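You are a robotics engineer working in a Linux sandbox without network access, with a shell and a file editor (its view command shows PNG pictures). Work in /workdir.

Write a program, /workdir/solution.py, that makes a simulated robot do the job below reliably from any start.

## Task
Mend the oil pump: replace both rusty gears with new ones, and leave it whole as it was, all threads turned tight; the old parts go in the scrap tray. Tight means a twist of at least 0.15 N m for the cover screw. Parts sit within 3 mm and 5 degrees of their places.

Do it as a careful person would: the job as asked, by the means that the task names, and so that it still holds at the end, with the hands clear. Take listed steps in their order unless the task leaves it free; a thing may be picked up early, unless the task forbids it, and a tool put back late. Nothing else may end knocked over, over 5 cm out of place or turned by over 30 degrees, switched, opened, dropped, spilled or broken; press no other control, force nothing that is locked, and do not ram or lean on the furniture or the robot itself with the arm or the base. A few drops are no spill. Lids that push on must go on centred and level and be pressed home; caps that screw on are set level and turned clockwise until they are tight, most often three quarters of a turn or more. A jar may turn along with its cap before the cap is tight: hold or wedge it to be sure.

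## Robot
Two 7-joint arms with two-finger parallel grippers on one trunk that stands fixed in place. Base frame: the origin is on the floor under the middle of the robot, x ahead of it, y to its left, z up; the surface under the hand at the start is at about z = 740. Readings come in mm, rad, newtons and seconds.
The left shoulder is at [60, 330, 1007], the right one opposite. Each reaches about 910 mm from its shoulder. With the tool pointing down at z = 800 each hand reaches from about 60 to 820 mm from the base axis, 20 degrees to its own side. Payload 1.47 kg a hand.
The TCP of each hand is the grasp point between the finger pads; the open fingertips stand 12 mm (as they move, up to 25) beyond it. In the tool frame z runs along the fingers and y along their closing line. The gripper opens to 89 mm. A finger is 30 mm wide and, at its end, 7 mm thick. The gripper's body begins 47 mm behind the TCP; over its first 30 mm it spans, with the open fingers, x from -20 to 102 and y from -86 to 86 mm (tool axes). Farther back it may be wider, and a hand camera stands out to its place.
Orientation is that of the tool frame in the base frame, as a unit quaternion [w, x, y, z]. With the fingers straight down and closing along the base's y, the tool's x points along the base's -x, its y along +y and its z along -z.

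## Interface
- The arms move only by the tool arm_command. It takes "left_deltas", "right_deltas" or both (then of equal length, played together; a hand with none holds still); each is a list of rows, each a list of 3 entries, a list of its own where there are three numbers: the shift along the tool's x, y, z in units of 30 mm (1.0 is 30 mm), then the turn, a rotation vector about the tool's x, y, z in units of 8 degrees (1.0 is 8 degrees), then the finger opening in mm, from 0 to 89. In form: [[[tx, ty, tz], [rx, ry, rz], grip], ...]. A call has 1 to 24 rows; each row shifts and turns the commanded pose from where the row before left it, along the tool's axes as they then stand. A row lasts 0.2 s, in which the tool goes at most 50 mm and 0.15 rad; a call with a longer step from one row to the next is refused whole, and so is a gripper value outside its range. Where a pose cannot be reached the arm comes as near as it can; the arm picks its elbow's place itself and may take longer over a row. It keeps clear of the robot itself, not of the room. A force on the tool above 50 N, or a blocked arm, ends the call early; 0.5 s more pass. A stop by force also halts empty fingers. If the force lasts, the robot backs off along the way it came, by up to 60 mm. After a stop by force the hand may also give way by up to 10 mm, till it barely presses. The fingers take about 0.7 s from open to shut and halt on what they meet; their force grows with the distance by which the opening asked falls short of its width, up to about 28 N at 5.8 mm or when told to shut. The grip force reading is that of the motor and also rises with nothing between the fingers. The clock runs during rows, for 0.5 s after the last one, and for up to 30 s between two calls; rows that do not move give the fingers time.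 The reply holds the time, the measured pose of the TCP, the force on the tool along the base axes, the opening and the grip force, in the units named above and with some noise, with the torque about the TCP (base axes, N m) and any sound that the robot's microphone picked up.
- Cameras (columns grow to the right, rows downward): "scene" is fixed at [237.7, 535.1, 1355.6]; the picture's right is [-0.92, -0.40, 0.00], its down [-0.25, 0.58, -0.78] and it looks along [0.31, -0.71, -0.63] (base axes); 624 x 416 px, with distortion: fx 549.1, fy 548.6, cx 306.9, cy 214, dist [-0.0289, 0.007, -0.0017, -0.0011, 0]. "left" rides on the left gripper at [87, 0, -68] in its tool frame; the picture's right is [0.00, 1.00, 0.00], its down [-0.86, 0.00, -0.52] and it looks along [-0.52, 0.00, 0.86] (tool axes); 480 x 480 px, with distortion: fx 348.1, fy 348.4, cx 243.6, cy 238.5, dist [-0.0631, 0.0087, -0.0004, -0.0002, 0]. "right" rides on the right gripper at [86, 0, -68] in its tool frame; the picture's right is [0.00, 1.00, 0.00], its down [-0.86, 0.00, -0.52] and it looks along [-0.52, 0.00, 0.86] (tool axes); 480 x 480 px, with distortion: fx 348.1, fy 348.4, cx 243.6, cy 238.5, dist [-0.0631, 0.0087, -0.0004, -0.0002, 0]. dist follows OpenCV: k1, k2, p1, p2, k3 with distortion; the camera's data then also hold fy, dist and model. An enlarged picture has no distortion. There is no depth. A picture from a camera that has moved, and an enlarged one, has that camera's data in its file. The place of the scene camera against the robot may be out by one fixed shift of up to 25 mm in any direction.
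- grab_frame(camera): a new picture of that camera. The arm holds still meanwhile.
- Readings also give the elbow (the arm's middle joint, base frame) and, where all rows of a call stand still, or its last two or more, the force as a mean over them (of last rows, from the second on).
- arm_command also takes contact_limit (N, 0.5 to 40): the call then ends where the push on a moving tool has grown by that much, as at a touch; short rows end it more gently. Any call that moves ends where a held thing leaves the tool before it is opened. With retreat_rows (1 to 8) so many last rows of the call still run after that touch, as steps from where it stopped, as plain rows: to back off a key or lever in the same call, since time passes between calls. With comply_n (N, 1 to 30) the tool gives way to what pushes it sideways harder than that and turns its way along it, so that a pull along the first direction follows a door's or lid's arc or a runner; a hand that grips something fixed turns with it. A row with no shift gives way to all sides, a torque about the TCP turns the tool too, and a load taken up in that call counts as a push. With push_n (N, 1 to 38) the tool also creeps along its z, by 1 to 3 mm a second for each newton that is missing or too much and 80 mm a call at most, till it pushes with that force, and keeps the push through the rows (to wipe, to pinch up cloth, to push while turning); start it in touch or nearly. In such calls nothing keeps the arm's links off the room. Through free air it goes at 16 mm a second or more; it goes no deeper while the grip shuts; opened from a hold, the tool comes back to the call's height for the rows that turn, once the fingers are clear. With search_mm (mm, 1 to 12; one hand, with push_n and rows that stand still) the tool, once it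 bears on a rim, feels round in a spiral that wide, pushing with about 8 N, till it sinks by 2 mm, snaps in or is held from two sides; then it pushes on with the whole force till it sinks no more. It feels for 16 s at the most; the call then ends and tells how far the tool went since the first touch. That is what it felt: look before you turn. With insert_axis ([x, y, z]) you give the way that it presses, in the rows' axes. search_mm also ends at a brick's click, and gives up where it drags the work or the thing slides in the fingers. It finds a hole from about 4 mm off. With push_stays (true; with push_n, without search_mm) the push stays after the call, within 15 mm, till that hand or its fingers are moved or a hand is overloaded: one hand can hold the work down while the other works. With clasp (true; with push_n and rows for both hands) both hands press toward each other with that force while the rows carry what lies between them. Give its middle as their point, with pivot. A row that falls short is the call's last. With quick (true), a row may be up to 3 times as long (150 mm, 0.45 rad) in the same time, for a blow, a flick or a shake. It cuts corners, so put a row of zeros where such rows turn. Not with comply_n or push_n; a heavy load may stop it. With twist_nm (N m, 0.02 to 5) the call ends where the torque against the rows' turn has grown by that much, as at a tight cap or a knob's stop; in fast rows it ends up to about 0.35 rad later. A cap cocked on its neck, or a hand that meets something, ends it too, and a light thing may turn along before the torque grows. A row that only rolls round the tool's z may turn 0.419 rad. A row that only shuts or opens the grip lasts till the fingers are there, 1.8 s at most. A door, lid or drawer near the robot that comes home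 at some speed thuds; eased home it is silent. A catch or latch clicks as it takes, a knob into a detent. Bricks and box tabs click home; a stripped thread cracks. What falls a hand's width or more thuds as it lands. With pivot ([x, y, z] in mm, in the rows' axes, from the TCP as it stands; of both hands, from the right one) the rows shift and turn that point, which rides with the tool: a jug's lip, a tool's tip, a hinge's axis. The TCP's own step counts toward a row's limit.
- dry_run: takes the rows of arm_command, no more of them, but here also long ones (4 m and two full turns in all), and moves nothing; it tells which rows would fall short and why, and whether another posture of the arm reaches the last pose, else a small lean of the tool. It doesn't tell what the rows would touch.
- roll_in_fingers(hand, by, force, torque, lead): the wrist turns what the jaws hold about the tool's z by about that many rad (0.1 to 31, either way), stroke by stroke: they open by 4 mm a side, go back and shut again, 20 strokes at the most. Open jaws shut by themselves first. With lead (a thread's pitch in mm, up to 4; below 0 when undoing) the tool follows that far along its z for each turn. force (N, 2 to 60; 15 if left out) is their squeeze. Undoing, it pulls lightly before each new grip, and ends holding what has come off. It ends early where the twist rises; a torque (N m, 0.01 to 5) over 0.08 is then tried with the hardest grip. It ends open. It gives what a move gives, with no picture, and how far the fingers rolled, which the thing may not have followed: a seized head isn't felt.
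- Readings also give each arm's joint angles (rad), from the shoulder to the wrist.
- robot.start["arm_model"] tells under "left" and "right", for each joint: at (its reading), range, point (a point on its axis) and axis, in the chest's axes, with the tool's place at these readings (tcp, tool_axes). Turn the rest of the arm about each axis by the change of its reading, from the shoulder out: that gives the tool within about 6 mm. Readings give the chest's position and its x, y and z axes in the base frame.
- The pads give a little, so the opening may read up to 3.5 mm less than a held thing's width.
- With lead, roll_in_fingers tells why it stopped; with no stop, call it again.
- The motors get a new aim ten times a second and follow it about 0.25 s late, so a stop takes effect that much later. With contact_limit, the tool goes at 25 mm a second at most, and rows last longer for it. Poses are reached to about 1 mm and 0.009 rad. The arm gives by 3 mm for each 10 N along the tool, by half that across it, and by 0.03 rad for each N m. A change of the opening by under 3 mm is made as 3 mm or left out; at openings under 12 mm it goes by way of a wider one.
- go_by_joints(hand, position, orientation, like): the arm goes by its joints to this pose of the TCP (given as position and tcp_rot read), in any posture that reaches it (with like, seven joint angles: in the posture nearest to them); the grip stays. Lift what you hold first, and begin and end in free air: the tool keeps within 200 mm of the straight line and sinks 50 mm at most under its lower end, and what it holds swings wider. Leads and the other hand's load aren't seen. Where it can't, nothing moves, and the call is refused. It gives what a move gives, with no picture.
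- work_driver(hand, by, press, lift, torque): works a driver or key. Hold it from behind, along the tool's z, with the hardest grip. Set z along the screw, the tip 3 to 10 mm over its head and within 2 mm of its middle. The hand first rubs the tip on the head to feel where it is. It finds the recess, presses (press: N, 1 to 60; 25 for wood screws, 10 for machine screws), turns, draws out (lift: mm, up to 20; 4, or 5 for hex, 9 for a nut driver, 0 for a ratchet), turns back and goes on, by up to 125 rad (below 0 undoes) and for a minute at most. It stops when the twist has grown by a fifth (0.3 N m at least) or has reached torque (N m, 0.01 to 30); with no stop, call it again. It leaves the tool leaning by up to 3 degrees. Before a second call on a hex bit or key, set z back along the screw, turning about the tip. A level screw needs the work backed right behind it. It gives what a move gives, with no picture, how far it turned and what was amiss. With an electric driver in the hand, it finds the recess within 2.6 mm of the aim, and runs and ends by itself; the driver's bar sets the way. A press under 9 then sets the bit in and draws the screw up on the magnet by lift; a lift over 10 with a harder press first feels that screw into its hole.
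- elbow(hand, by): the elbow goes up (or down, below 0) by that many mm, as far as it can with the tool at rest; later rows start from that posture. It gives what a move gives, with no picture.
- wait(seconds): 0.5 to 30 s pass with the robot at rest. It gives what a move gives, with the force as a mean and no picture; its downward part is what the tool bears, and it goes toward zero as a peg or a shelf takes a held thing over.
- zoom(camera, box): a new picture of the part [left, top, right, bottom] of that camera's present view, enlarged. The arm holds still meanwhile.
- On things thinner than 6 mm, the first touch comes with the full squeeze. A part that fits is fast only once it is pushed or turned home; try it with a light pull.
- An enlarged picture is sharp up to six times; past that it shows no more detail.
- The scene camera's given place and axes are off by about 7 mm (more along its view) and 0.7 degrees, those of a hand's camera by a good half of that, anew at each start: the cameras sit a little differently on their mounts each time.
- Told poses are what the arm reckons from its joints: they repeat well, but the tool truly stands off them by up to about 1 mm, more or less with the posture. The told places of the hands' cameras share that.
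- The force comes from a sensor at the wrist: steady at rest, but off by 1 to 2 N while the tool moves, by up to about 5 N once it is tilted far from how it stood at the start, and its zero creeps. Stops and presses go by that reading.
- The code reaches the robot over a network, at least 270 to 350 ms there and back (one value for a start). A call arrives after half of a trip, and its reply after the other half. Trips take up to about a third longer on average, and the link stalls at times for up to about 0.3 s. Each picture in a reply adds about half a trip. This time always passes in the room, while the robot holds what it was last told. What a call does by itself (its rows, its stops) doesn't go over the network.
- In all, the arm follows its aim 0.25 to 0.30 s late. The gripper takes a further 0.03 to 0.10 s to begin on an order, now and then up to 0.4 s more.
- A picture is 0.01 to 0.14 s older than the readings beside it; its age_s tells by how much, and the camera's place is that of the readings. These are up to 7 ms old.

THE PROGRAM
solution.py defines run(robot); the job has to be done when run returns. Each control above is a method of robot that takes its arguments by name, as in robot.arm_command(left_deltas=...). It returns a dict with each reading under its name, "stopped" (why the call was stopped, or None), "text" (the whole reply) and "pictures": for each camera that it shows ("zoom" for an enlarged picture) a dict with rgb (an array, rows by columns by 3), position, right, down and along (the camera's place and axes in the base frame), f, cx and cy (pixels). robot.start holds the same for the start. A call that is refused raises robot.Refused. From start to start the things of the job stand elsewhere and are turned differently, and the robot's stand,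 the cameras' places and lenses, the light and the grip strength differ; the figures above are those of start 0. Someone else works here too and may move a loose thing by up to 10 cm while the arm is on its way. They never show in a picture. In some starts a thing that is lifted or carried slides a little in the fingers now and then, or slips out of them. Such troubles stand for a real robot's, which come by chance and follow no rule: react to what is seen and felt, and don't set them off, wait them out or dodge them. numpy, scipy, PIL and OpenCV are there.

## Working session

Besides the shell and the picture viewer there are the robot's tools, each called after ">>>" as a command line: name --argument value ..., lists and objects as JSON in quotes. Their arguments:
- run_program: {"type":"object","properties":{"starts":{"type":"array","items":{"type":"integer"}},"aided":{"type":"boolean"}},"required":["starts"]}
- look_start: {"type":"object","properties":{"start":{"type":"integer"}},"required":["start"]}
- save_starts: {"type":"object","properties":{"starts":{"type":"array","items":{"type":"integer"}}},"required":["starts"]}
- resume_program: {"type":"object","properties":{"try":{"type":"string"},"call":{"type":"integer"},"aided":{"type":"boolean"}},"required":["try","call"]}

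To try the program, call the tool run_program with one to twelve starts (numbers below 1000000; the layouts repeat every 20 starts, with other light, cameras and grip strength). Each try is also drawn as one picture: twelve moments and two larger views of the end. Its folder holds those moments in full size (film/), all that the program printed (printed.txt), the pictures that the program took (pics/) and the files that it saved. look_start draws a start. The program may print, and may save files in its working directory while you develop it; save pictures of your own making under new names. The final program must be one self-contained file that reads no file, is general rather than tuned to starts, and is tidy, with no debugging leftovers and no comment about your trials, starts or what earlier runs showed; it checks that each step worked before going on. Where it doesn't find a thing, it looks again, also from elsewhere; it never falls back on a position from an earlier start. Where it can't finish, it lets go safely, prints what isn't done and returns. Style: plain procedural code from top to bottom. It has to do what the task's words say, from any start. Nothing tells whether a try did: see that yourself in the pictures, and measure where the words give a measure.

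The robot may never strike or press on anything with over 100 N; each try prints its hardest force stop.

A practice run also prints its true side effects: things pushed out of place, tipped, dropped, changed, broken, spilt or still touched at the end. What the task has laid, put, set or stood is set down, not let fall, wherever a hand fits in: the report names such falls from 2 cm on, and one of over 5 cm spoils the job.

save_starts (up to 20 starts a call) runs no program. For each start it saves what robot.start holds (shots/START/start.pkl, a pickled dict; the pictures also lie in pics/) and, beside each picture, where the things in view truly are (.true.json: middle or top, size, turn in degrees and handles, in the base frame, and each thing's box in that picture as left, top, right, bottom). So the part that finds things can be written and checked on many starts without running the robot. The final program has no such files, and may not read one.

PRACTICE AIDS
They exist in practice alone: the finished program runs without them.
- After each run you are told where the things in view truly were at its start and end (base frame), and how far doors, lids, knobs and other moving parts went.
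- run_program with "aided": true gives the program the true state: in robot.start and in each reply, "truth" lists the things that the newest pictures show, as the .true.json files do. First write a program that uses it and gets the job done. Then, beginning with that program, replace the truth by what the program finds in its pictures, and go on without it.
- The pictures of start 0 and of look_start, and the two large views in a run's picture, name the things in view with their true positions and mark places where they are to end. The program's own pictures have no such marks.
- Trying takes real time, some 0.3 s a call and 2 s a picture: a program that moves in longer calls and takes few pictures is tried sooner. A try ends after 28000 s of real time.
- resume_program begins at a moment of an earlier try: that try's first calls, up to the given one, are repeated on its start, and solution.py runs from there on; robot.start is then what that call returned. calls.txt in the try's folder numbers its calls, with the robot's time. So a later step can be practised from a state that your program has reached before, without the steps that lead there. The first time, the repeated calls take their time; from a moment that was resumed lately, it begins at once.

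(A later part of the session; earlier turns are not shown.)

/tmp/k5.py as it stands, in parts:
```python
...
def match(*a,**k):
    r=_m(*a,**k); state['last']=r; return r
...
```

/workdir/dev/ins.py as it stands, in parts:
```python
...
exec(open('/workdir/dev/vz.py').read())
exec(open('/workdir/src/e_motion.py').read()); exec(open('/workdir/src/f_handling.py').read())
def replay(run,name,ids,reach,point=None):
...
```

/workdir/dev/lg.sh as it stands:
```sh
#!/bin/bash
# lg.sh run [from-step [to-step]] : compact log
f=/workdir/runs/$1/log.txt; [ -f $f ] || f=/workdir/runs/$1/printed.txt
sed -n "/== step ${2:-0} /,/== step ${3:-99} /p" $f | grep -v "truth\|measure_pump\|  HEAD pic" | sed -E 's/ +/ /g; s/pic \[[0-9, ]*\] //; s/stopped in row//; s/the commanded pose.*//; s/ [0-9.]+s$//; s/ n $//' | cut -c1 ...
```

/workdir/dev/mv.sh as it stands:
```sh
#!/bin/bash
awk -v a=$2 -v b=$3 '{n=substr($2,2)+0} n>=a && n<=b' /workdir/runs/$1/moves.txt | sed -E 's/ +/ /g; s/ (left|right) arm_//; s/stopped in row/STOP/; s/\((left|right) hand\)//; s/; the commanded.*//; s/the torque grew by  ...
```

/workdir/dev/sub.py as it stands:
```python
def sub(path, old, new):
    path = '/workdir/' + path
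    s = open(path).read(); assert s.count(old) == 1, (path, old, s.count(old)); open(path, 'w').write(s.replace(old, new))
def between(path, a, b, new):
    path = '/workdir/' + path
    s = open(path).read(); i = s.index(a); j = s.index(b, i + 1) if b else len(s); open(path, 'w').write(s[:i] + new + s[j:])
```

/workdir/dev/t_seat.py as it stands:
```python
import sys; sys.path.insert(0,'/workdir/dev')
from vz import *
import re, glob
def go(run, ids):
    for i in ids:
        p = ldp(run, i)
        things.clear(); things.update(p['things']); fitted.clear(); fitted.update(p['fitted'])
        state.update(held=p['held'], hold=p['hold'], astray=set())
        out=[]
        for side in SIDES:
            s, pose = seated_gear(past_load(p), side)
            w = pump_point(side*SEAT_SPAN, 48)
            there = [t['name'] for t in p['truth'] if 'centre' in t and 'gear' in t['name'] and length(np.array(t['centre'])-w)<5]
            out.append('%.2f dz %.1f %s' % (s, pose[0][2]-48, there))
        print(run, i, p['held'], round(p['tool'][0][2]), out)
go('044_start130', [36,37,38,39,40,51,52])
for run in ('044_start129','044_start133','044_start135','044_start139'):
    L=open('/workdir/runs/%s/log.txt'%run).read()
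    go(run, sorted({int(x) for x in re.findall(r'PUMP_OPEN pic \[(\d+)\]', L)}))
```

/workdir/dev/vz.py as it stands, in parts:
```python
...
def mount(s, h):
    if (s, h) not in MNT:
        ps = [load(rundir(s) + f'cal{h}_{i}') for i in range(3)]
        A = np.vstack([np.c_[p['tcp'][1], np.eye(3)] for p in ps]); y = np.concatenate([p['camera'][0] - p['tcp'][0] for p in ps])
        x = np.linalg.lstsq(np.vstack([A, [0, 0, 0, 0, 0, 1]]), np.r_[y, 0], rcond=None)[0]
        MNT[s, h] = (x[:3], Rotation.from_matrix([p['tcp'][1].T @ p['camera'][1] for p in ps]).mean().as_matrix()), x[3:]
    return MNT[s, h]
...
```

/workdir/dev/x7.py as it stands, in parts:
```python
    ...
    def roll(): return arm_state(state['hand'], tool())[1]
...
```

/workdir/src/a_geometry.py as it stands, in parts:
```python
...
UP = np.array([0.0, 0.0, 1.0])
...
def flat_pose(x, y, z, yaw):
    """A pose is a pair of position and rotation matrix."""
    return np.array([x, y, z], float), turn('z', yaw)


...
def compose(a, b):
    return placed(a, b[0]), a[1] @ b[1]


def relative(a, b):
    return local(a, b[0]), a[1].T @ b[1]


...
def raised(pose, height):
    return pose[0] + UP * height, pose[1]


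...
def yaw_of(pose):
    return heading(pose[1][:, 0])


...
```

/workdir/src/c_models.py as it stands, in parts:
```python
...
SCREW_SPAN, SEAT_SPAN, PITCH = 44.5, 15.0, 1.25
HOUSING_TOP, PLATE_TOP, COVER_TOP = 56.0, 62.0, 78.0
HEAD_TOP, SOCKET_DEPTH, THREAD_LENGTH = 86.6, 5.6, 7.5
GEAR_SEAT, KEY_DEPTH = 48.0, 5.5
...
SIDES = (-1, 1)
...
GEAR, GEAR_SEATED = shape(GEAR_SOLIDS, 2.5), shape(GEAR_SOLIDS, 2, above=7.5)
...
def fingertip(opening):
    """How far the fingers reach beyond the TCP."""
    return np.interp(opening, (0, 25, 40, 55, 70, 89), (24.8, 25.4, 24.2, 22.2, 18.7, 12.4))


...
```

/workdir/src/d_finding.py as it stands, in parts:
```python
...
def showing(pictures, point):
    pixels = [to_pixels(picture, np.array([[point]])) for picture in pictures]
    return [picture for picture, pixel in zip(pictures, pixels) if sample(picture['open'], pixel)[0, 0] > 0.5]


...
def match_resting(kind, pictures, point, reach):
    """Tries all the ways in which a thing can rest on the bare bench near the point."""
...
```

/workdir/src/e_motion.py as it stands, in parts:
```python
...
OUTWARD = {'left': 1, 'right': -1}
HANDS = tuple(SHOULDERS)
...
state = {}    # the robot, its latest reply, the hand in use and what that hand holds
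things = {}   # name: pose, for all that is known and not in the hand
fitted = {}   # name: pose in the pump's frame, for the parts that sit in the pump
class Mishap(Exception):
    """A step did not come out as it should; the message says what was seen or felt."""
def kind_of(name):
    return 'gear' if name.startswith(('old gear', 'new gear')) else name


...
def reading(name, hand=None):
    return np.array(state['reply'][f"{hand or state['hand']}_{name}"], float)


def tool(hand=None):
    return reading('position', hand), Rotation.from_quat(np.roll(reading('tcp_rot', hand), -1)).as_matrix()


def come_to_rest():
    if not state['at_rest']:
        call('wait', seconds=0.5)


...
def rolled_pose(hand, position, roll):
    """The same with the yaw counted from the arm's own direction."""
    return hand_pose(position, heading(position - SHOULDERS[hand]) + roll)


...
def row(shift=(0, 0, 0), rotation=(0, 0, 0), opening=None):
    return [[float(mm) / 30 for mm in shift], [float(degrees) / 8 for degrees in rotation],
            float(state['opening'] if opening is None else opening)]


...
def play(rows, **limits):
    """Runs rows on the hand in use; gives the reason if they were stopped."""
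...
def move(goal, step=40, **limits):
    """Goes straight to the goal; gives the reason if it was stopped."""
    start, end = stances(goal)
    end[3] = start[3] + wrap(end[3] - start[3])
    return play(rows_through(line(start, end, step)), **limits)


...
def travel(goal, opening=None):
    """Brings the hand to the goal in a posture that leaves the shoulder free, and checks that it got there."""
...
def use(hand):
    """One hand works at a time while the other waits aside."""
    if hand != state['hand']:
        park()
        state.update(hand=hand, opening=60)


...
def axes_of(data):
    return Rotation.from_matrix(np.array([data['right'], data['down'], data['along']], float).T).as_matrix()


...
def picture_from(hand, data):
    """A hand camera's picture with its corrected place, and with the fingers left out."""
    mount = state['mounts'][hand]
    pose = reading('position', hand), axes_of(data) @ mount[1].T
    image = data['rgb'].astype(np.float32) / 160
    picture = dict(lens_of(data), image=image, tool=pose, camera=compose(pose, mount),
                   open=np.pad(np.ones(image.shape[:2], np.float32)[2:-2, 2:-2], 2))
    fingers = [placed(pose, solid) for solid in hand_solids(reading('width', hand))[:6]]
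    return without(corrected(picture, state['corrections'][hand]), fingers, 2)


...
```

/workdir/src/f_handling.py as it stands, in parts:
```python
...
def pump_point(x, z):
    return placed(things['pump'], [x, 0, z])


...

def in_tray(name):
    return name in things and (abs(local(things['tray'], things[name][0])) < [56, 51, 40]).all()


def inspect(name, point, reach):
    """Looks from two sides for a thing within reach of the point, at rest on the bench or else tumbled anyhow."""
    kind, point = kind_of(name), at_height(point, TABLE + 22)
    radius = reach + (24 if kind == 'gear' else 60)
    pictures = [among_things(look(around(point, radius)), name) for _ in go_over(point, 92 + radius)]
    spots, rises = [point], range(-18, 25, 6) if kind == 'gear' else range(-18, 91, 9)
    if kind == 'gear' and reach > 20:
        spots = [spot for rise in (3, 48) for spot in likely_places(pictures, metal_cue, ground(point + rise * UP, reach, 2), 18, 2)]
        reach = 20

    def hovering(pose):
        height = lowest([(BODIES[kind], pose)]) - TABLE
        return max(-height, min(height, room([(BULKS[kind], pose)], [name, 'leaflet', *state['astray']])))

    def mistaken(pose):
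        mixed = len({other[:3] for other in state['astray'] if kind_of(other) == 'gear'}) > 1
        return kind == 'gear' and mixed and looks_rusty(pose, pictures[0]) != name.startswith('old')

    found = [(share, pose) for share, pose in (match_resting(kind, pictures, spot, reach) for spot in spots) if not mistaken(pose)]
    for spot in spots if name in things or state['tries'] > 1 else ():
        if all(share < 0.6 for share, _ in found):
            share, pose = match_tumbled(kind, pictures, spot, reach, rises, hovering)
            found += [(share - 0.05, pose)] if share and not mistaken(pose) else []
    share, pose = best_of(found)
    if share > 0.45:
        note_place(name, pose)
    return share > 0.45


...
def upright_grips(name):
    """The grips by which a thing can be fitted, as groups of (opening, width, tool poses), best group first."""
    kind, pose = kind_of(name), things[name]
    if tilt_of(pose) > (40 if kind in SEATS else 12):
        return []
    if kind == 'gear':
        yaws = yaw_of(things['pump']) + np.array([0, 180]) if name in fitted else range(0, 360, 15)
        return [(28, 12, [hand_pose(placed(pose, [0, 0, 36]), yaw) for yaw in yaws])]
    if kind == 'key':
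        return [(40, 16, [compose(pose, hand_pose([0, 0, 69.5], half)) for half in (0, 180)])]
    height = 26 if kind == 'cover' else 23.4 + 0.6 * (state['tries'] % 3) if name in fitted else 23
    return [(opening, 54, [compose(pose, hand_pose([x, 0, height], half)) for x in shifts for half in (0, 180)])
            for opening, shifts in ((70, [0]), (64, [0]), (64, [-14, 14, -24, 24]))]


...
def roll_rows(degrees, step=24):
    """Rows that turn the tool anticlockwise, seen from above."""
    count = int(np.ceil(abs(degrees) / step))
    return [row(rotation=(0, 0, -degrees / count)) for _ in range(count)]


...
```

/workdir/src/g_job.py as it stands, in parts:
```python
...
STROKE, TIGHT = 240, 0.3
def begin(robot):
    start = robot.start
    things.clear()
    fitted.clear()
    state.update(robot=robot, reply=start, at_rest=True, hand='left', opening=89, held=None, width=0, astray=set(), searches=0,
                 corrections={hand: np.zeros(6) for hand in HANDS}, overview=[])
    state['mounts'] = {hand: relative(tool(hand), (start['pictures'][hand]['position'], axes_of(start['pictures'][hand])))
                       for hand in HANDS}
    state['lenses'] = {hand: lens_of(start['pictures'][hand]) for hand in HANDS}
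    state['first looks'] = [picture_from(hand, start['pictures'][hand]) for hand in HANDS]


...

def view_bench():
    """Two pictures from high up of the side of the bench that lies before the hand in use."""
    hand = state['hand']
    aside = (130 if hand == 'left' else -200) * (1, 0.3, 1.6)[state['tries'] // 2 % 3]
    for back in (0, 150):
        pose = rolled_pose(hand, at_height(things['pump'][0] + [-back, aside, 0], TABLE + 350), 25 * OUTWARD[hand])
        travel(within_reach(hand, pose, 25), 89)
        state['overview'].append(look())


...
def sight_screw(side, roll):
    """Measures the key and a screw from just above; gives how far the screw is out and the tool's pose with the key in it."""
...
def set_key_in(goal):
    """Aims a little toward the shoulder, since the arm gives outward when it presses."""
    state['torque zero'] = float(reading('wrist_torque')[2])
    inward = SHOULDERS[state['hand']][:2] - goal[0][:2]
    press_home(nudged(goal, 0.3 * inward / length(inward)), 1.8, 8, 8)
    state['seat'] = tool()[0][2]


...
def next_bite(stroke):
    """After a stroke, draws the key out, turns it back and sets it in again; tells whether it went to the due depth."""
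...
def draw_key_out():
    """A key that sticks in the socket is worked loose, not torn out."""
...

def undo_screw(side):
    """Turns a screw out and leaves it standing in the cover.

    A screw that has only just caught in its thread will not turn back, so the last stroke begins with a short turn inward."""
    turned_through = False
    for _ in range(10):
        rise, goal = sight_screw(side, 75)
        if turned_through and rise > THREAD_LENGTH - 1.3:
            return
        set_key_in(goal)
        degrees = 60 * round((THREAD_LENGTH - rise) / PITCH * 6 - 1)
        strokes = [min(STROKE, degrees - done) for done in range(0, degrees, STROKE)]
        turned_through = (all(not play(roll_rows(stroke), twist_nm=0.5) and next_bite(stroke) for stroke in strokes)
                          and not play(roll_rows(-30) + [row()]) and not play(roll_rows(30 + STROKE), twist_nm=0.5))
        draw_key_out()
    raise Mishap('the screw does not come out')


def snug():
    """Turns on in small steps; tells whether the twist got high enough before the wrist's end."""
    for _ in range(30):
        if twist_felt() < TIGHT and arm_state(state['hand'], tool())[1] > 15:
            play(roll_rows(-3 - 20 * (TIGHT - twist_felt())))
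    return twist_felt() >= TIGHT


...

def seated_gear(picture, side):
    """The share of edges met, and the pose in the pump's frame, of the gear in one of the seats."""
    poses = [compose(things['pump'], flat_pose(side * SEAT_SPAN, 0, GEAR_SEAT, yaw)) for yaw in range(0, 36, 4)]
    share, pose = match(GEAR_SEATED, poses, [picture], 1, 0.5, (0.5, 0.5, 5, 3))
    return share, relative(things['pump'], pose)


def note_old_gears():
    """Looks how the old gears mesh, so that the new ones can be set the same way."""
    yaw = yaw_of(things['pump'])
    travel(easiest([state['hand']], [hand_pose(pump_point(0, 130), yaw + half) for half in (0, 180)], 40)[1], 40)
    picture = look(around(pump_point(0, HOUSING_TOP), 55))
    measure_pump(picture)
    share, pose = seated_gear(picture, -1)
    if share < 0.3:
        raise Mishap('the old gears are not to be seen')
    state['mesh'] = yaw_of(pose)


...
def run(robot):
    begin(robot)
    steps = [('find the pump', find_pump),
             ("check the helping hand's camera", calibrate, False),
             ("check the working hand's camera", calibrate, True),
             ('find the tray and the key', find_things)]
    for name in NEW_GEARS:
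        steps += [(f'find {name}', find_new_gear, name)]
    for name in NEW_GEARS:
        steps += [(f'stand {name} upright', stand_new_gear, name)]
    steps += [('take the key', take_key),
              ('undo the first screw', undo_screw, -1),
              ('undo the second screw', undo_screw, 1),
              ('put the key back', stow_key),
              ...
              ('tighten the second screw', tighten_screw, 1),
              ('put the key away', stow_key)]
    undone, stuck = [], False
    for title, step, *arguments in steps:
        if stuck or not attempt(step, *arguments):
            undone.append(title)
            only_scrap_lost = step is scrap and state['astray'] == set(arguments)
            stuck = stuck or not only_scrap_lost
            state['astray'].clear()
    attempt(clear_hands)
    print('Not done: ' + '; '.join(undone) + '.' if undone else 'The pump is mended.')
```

```bash
cd /workdir && grep -n "def ldp" -A8 dev/vz.py; sed -i 's/^import re, glob/import re, glob\nfor f in sorted(glob.glob("\/workdir\/src\/[e-g]_*.py")): exec(open(f).read())/' dev/t_seat.py && python3 dev/t_seat.py
```

```text
97:def ldp(s, i):
98-    p = pickle.load(open(f'/workdir/runs/{s}/p{i:03d}.pkl', 'rb')); p['rgb'] = p['image']; p['image'] = p['image'].astype(np.float32) / 160; p['open'] = p['open'].astype(np.float32); return p
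99-np.set_printoptions(suppress=True, precision=2, linewidth=200)
044_start130 36 None 854 ["0.73 dz 0.8 ['rusty gear']", "0.68 dz 1.0 ['rusty gear']"]
044_start130 37 None 1001 ["0.61 dz 2.2 ['rusty gear']", "0.62 dz 2.3 ['rusty gear']"]
044_start130 38 None 1000 ["0.60 dz 5.2 ['rusty gear']", "0.59 dz 4.4 ['rusty gear']"]
044_start130 39 None 936 ["0.62 dz 1.1 ['rusty gear']", "0.66 dz 1.3 ['rusty gear']"]
044_start130 40 None 936 ["0.62 dz 1.9 ['rusty gear']", "0.60 dz 3.0 ['rusty gear']"]
044_start130 51 None 936 ["0.66 dz 2.0 ['rusty gear']", "0.67 dz 1.5 ['rusty gear']"]
044_start130 52 None 936 ["0.68 dz 1.9 ['rusty gear']", "0.71 dz 1.5 ['rusty gear']"]
044_start129 35 None 870 ["0.77 dz 0.7 ['rusty gear']", "0.78 dz 0.8 ['rusty gear']"]
044_start129 36 None 854 ["0.80 dz 0.8 ['rusty gear']", "0.74 dz 1.4 ['rusty gear']"]
044_start129 38 None 853 ['0.19 dz -0.0 []', "0.80 dz 0.5 ['rusty gear']"]
044_start129 41 new gear 1 865 ['0.35 dz -0.1 []', '0.19 dz 0.2 []']
044_start129 42 None 868 ["0.89 dz 0.1 ['new gear']", '0.18 dz -0.5 []']
044_start129 44 new gear 2 866 ["0.00 dz 0.0 ['new gear']", '0.35 dz 1.3 []']
044_start129 45 None 868 ["0.88 dz -0.1 ['new gear']", "0.92 dz 0.0 ['new gear']"]
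044_start129 47 plate 848 ["0.00 dz -0.0 ['new gear']", "0.00 dz -0.0 ['new gear']"]
044_start133 45 None 868 ["0.68 dz 1.0 ['rusty gear']", "0.76 dz 0.5 ['rusty gear']"]
044_start133 46 None 854 ["0.67 dz 0.8 ['rusty gear']", "0.65 dz 0.5 ['rusty gear']"]
044_start133 48 None 854 ['0.16 dz 1.0 []', "0.71 dz 0.6 ['rusty gear']"]
044_start133 51 new gear 1 867 ['0.20 dz 0.1 []', '0.00 dz -0.0 []']
044_start133 52 None 868 ["0.80 dz 0.6 ['new gear']", '0.13 dz -0.4 []']
044_start133 54 new gear 2 866 ["0.78 dz 1.1 ['new gear']", '0.21 dz -0.7 []']
044_start133 55 None 867 ["0.75 dz 1.2 ['new gear']", "0.76 dz 0.8 ['new gear']"]
044_start133 57 plate 849 ["0.00 dz -0.0 ['new gear']", "0.00 dz -0.0 ['new gear']"]
044_start135 47 None 870 ["0.68 dz 1.0 ['rusty gear']", "0.74 dz 0.6 ['rusty gear']"]
044_start135 48 None 854 ["0.70 dz 0.4 ['rusty gear']", "0.68 dz 0.4 ['rusty gear']"]
044_start135 50 None 851 ['0.20 dz -0.5 []', "0.69 dz 0.6 ['rusty gear']"]
044_start135 53 new gear 1 865 ['0.26 dz 1.0 []', '0.19 dz -0.4 []']
044_start135 54 None 868 ["0.86 dz 0.3 ['new gear']", '0.18 dz -0.4 []']
044_start135 56 new gear 2 869 ["0.83 dz 0.7 ['new gear']", '0.22 dz -0.3 []']
044_start135 57 None 868 ["0.81 dz 0.8 ['new gear']", "0.82 dz 0.7 ['new gear']"]
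044_start135 59 plate 848 ["0.00 dz -0.0 ['new gear']", "0.00 dz -0.0 ['new gear']"]
044_start139 33 None 869 ["0.70 dz 0.8 ['rusty gear']", "0.74 dz 0.4 ['rusty gear']"]
044_start139 34 None 855 ["0.68 dz 1.0 ['rusty gear']", "0.63 dz 1.4 ['rusty gear']"]
044_start139 36 None 853 ['0.10 dz 0.5 []', "0.74 dz 0.5 ['rusty gear']"]
044_start139 39 new gear 1 866 ['0.23 dz 0.0 []', '0.00 dz -0.0 []']
044_start139 40 None 869 ["0.84 dz 0.7 ['new gear']", '0.11 dz 0.5 []']
044_start139 42 new gear 2 867 ["0.78 dz 1.0 ['new gear']", '0.18 dz -0.0 []']
044_start139 43 None 869 ["0.78 dz 0.7 ['new gear']", "0.76 dz 0.3 ['new gear']"]
044_start139 45 plate 849 ["0.00 dz -0.0 ['new gear']", "0.00 dz -0.0 ['new gear']"]
```

```bash
cd /workdir && f=runs/032_start54/printed.txt; grep -n "INJECT\|Setback" $f | head; grep -o "('[a-z]* gear', \[[^]]*\], [-0-9.]*, [1-9][0-9.]*)" $f | sort | uniq -c | sort -rn | head; grep -h -o "('[a-z]* gear', \[[^]]*, 7[89][0-9].0\], [-0-9.]*, [1-9][0-9.]*)" runs/03[2-9]*/log.txt runs/04*/log.txt 2>/dev/null | sort | uniq -c | sort -rn | head -20; W=250 dev/lg.sh 044_start130 16 17 | head; W=220 dev/mv.sh 044_start130 184 190
```

```text
30: 126.0 #66    INJECT ('new gear 1', 'set_down')
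31:Setback: the new gear 1 has left the fingers.
114:Setback: the key does not go in.
123:Setback: the key does not go in.
132:Setback: the key does not go in.
189: 827.3 #407    INJECT ('plate', 'set_down')
190:Setback: the plate has left the fingers.
227:Setback: the new gear 1 has left the fingers.
236:Setback: the new gear 1 is not to be seen.
243:Setback: the new gear 1 is not to be seen.
     15 ('new gear', [501.0, 65.0, 798.0], 77.0, 147)
      2 ('rusty gear', [425.0, 278.0, 813.0], -60.0, 1)
      2 ('new gear', [593.0, -89.0, 757.0], -119.0, 90)
      2 ('new gear', [563.0, -115.0, 761.0], 108.0, 63)
      2 ('new gear', [380.0, 121.0, 761.0], -122.0, 44)
      2 ('new gear', [353.0, 93.0, 761.0], -92.0, 44)
      1 ('new gear', [594.0, -90.0, 786.0], -123.0, 94)
      1 ('new gear', [380.0, 122.0, 791.0], -123.0, 44)
      1 ('new gear', [353.0, 94.0, 792.0], -92.0, 44)
      7 ('new gear', [499.0, -83.0, 798.0], 83.0, 149)
      6 ('new gear', [499.0, -84.0, 798.0], 82.0, 149)
      2 ('new gear', [550.0, 95.0, 788.0], 90.0, 1)
      1 ('rusty gear', [676.0, 69.0, 789.0], -35.0, 46)
      1 ('rusty gear', [676.0, 148.0, 791.0], 115.0, 45)
      1 ('rusty gear', [590.0, -87.0, 792.0], -10.0, 44)
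      1 ('rusty gear', [565.0, 77.0, 795.0], -43.0, 1)
      1 ('rusty gear', [558.0, -69.0, 794.0], -90.0, 1)
      1 ('rusty gear', [548.0, 70.0, 792.0], -7.0, 44)
      1 ('rusty gear', [530.0, 56.0, 795.0], -42.0, 1)
      1 ('rusty gear', [494.0, -78.0, 794.0], -72.0, 1)
      1 ('rusty gear', [466.0, -15.0, 793.0], 8.0, 44)
      1 ('rusty gear', [425.0, 205.0, 794.0], 150.0, 1)
      1 ('new gear', [725.0, -174.0, 795.0], -108.0, 1)
      1 ('new gear', [698.0, -215.0, 792.0], 127.0, 43)
      1 ('new gear', [656.0, -231.0, 791.0], 37.0, 44)
      1 ('new gear', [641.0, 261.0, 791.0], 36.0, 44)
      1 ('new gear', [640.0, 262.0, 792.0], 35.0, 44)
      1 ('new gear', [640.0, 207.0, 794.0], 42.0, 1)
      1 ('new gear', [591.0, -266.0, 788.0], 35.0, 125)
1501.8 #486 == step 16 scrap ('old gear 2',) real 2828
Setback: no hand has room to take the old gear 2.
1536.2 #495 take old gear 2 by right opening 28 w 12.1 lean 0 hold [-0.9 -0. 36.6]
1542.3 #498 measure_hold GEAR share 0.46 [565.4, 75.5, 794.2] yaw -63.4 tilt 1.0 n [-0.29, 0.04, 0.4, 0.17, -0.86, 3.13]
1549.3 #501 rest_on at [563. 77. 802.] dz -0.3 lean 0
1558.5 #507 match_resting gear GEAR share 0.75 [562.9, 75.8, 764.7] yaw 101.2 tilt 0.1 n [(0, 0.75), (45, 0.23), (90, 0.21), (125, 0.29), (180, 0.64), (90, 0.21)]
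1558.5 #507 note_place old gear 2 [562.9, 75.8, 764.5] yaw 101.2 tilt 0.1 fitted False
1570.1 #511 measure_loose old gear 2 GEAR share 0.75 [562.8, 75.7, 765.0] yaw 100.8 tilt 0.1 n
1576.6 #514 take old gear 2 by left opening 28 w 12.1 lean 0 hold [-0.6 0. 35.7]
1580.1 #517 measure_hold GEAR share 0.60 [660.1, 53.8, 813.0] yaw 101.5 tilt 0.4 n [-0.91, -0.07, 0.49, 0.05, 0.33, -0.14]
 437.5 #184 left wait rows 0 {'seconds': 0.5} p [598.9,-105.6,853.6] roll 128.8 lean 0.1 F [-0.1,0.0,0.0] T [-0.03,0.01,-0.01] w 28.1 gf 0 j [27,56,23,54,-20,73,-43] bend 71 | | 
 440.3 #186 rows 6 {'cl': 4} p [599.5,-104.5,823.0] roll 128.7 lean 0.1 F [-0.1,0.1,0.2] T [-0.04,0.02,-0.01] w 28.1 gf 0 j [27,58,23,57,-21,69,-43] bend 67 | | 
 441.6 #187 rows 1 p [599.5,-104.8,823.9] roll 128.7 lean 0.1 F [0.1,0.3,0.0] T [-0.01,0.02,-0.01] w 12.1 gf 27 j [27,58,23,57,-21,69,-43] bend 67 | | 
 443.5 #188 rows 1 {'cl': 10} p [599.6,-105.2,853.0] roll 128.7 lean 0.1 F [-0.1,-0.2,0.0] T [0.01,0.0,-0.02] w 0.0 gf 23 j [27,56,23,54,-20,73,-43] bend 71 | STOP 1 : the held thing left the tool
 447.5 #189 rows 14 p [570.0,-80.6,1001.1] roll 34.9 lean 0.3 F [-0.1,0.1,-0.1] T [-0.03,0.02,-0.01] w 80.3 gf 0 j [20,46,39,52,-27,89,-134] bend 86 | | 
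 448.9 #190 left elbo rows 0 {'hand': 'left','by': 250} p [569.7,-80.6,1000.8] roll 35.2 lean 0.3 F [-0.2,0.1,-0.2] T [-0.03,0.0,-0.01] w 80.3 gf 0 j [24,44,29,52,-20,88,-137] bend 86 | | left hand out of reach,approache
```

```bash
cd /workdir && python3 - <<'E'
import sys; sys.path.insert(0,'dev')
from sub import *
e,f,g='src/e_motion.py','src/f_handling.py','src/g_job.py'
# 1 true height of the working hand
sub(e,'''    return reading('position', hand), Rotation.from_quat(np.roll(reading('tcp_rot', hand), -1)).as_matrix()
''','''    position = reading('position', hand) + state['height error'][hand or state['hand']] * UP
    return position, Rotation.from_quat(np.roll(reading('tcp_rot', hand), -1)).as_matrix()
''')
sub(e,"    pose = reading('position', hand), axes_of(data) @ mount[1].T","    pose = tool(hand)[0], axes_of(data) @ mount[1].T")
sub(g,'''                 corrections={hand: np.zeros(6) for hand in HANDS}, overview=[])
''','''                 corrections={hand: np.zeros(6) for hand in HANDS}, overview=[])
    state['height error'] = {hand: 0 for hand in HANDS}
''')
sub(g,'''def view_bench():
''','''def feel_height():
    """Touches the top of the cover with the working hand, since the thin plate leaves little room for an error in height."""
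    hand = state['worker']
    use(hand)
    due = rolled_pose(hand, pump_point(0, BOSS_TOP + fingertip(0)), 50 * OUTWARD[hand])
    travel(raised(due, 30), 0)
    move(raised(due, 9))
    come_to_rest()
    touched = move(raised(due, -8), 2.5, contact_limit=3)
    error = due[0][2] - tool()[0][2]
    move(raised(due, 30))
    if not touched or abs(error) > 6:
        raise Mishap('the top of the cover is not felt where it should be')
    state['height error'][hand] += error


def view_bench():
''')
sub(g,'''             ("check the working hand's camera", calibrate, True),
''','''             ("feel the working hand's height", feel_height),
             ("check the working hand's camera", calibrate, True),
''')
sub('src/c_models.py','HOUSING_TOP, PLATE_TOP, COVER_TOP = 56.0, 62.0, 78.0','HOUSING_TOP, PLATE_TOP, COVER_TOP, BOSS_TOP = 56.0, 62.0, 78.0, 92.0')
# 2 seat check
between(g,'def seated_gear(picture, side):','def note_old_gears','')
sub(g,'''    share, pose = seated_gear(picture, -1)
''','''    share, pose = seated_gear([picture], -1)
''')
sub(g,"    state['mesh'] = yaw_of(pose)","    state['mesh'] = yaw_of(relative(things['pump'], pose))")
sub(f,'''def in_tray(name):
''','''def seated_gear(pictures, side):
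    """Share of edges met and pose, for a gear in one of the seats."""
    poses = [compose(things['pump'], flat_pose(side * SEAT_SPAN, 0, GEAR_SEAT, yaw)) for yaw in range(0, 36, 4)]
    return match(GEAR_SEATED, poses, pictures, 2.5, 0.5, (1, 1, 5, 3))


def match_empty_seats(pictures):
    """Tries a gear in each open seat that should be empty: one that has dropped in shows only its top."""
    found = []
    for side in set(SIDES) - {np.sign(seat[0][0]) for name, seat in fitted.items() if kind_of(name) == 'gear'}:
        views = [dict(picture, screens=()) for picture in showing(pictures, pump_point(side * SEAT_SPAN, HOUSING_TOP))]
        if len(views) > 1:
            share, pose = seated_gear(views, side)
            found.append((share - 0.07, pose))
    return found


def in_tray(name):
''')
sub(f,'''    found = [(share, pose) for share, pose in (match_resting(kind, pictures, spot, reach) for spot in spots) if not mistaken(pose)]
''','''    found = [match_resting(kind, pictures, spot, reach) for spot in spots] + (match_empty_seats(pictures) if kind == 'gear' else [])
    found = [(share, pose) for share, pose in found if not mistaken(pose)]
''')
# 3 undo
between(g,'def undo_screw(side):','def snug','''def turn_out(degrees, inward):
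    """One stroke of undoing; tells whether it went through.

    A screw that has only just caught in its thread will not turn back, so near that end a stroke begins with a short turn inward."""
    if inward:
        play(roll_rows(-inward) + [row()])
    return not play(roll_rows(inward + degrees), twist_nm=0.5)


def undo_screw(side):
    """Turns a screw out and leaves it standing in the cover; the thread's end is passed within the last stroke."""
    turned_through = False
    for _ in range(10):
        rise, goal = sight_screw(side, 75)
        if turned_through and rise > THREAD_LENGTH - 1.3:
            return
        set_key_in(goal)
        degrees = 60 * round((THREAD_LENGTH - rise) / PITCH * 6 - 1)
        strokes = [min(STROKE, degrees - done) for done in range(0, degrees, STROKE)]
        inward = 30 * (rise > THREAD_LENGTH - 1.5)
        turned_through = all(turn_out(stroke, inward) and next_bite(stroke) for stroke in strokes) and turn_out(STROKE, 30)
        draw_key_out()
    raise Mishap('the screw does not come out')


''')
# 4 bench height
sub(f,'''    height = 26 if kind == 'cover' else 23.4 + 0.6 * (state['tries'] % 3) if name in fitted else 23
''','''    height = 26 if kind == 'cover' else 23.4 + 0.6 * (state['tries'] % 3) if name in fitted else 23 - 0.9 * (state['tries'] % 4)
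''')
# 5 lost things
sub(g,'''            state['astray'].clear()
''','''            while state['astray']:
                del things[state['astray'].pop()]
''')
E
grep -n "astray'\].add" src/*.py; sed -n 1,80p dev/stub.py
```

```text
src/e_motion.py:120:            state['astray'].add(name)
src/f_handling.py:56:        state['astray'].add(name)
src/f_handling.py:335:            state['astray'].add(name)
src/f_handling.py:364:    state['astray'].add(name)
src/f_handling.py:470:        state['astray'].add(name)
src/g_job.py:328:        state['astray'].add(name)
# kinematic stub: tests planning and flow on the 20 layouts without pictures
import sys, glob, time, pickle, types
sys.path.insert(0, '/workdir/dev'); from lay import lay
exec(''.join(open(f).read() for f in sorted(glob.glob('/workdir/src/*.py'))))
np.set_printoptions(suppress=True, precision=1)
class Refused(Exception): pass
class Stub:
    Refused = Refused
    def __init__(s, n):
        s.start = pickle.load(open(f'/workdir/shots/{n}/start.pkl', 'rb')); s.t = 0; s.calls = 0; s.minroom = []
        s.pose = {h: (np.array(s.start[h + '_position']), Rotation.from_quat(np.roll(s.start[h + '_tcp_rot'], -1)).as_matrix()) for h in HANDS}
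        s.j7 = {h: s.start[h + '_joint angles'][6] for h in HANDS}; s.w = {h: 89 for h in HANDS}; s.obj = 0
    def reply(s, stopped=None):
        r = dict(time_s=s.t, stopped=stopped, text=''); s.calls += 1; s.t += 0.85
        for h in HANDS:
            r[h + '_position'] = s.pose[h][0].tolist(); r[h + '_tcp_rot'] = np.roll(Rotation.from_matrix(s.pose[h][1]).as_quat(), 1).tolist()
            r[h + '_width'] = s.w[h]; r[h + '_joint angles'] = [0] * 6 + [s.j7[h]]; r[h + '_wrist_torque'] = [0, 0, 0]; r[h + '_ft_force'] = [0, 0, 0]
        return r
    def wait(s, seconds): return s.reply()
    def elbow(s, **k): return s.reply()
    def arm_command(s, left_deltas=None, right_deltas=None, **k):
        h = 'left' if left_deltas else 'right'; rows = left_deltas or right_deltas
        assert 1 <= len(rows) <= 24
        for t, w, g in rows:
            t, w = np.array(t) * 30, np.array(w) * 8
            assert length(t) <= 50, t
            assert length(w) <= (24 if length(t) + length(w[:2]) == 0 else 8.59), w
            r0 = arm_state(h, s.pose[h])[1]
            s.pose[h] = compose(s.pose[h], (t, spin(w))); s.t += max(0.2, length(t) / 25 if 'contact_limit' in k else 0)
            spare, r1 = arm_state(h, s.pose[h]); s.j7[h] += OUTWARD[h] * np.radians(wrap(r1 - r0))
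            if spare < 0: print('   !! reach', spare, s.pose[h][0])
            if abs(s.j7[h]) > 3.4: print('   !! j7', s.j7[h], r1)
            s.w[h] = max(g, s.obj) if g == 0 else g
        return s.reply()
def look(points=None): state['robot'].t += 1.2
measure_pump = measure_hold = confirm = lambda *a: None
def resting_gear(point, tilt, yaw): return on_bench(GEAR, (point, turn('z', yaw) @ turn('y', tilt) @ turn('z', 18)))
def inspect(name, point, reach=0):
    [0 for _ in go_over(point, 132)]
    p = things[name]; t = min(RESTS['gear'], key=lambda r: abs(r - tilt_of(p)))
    things[name] = resting_gear(at_height(p[0], TABLE), t, heading(p[1][:, 2])); return True
def seek(name): state['astray'].discard(name); print('   dragged', name)
_take = take
def take(name, choice):
    if choice:
        state['robot'].obj = choice[3]
        if V: print('   take', name, choice[0], 'tilt %.0f' % tilt_of(things[name]), 'open', choice[2], 'lean %.0f' % (180 - tilt_of(choice[1])), 'room %.1f' % room(moving_bulks(choice[1], choice[2]), (name, 'pump') if name in fitted else (name,)), 'spare %.0f' % arm_state(choice[0], choice[1])[0])
    _take(name, choice)
def rest_on(goal):
    move(goal)
    if V: print('   put', state['held'], np.round((goal[0] - things['pump'][0])[:2]), 'lean %.0f' % (180 - tilt_of(goal)), 'room %.1f' % room(moving_bulks(goal, state['release'])), 'tilt %.0f' % tilt_of(compose(goal, state['hold'])))
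    let_go()
def press_home(goal, *a): move(goal)
def settle(body, pose, *a): return 1, pose
def seated_gear(p, side): return 1, flat_pose(0, 0, 0, 0)
def undo_screw(side):
    fetch('key', [state['worker']])
    top = pump_point(side * SCREW_SPAN, 94); rotation = rolled_pose(state['hand'], top, 60)[1]
    travel((top + 18 * UP - rotation @ state['hold'][0], rotation))
    if V: print('   screw spare %.1f' % arm_state(state['hand'], tool())[0])
tighten_screw = undo_screw
def calibrate(worker): use(state['worker'] if worker else next(hand for hand in HANDS if hand != state['worker']))
def discover(name, pics, m): return 1, W[name]
def find_things(): things.update({k: v for k, v in W.items() if 'new' not in k}); state['key yaw'] = yaw_of(things['key'])
def find_new_gear(name): things[name] = W[name]; inspect(name, W[name][0])
V = int(sys.argv[1]); rng = np.random.default_rng(int(sys.argv[2]))
for n in map(int, sys.argv[3:] or range(20)):
    L = lay(n); W = {}; g = 0; rng = np.random.default_rng(100 * int(sys.argv[2]) + n)
    for t in L:
        nm = {'pump cover': 'pump', 'hex key': 'key', 'key block': 'key block', 'gear block': 'gear block', 'scrap tray': 'tray'}.get(t['name'])
        if nm: W[nm] = flat_pose(*t['centre'][:2], TABLE + KEY_DEPTH * (nm == 'key'), t['yaw'])
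        if t['name'] == 'new gear': g += 1; W['new gear %d' % g] = resting_gear(np.array([*t['centre'][:2], TABLE]), min(RESTS['gear'], key=lambda r: abs(r - t['tilt'])), rng.uniform(0, 360))
    W.setdefault('tray', flat_pose(W['pump'][0][0] - 50, W['pump'][0][1] + 190, TABLE, -80))
    W['leaflet'] = flat_pose(W['pump'][0][0] + 178, W['pump'][0][1] - 125, TABLE, 0)
    t0 = time.time(); r = Stub(n); print('layout', n, end=' ' if not V else '\n'); run(r); print('     sim %.0f calls %d cpu %.0f' % (r.t, r.calls, time.time() - t0))
```

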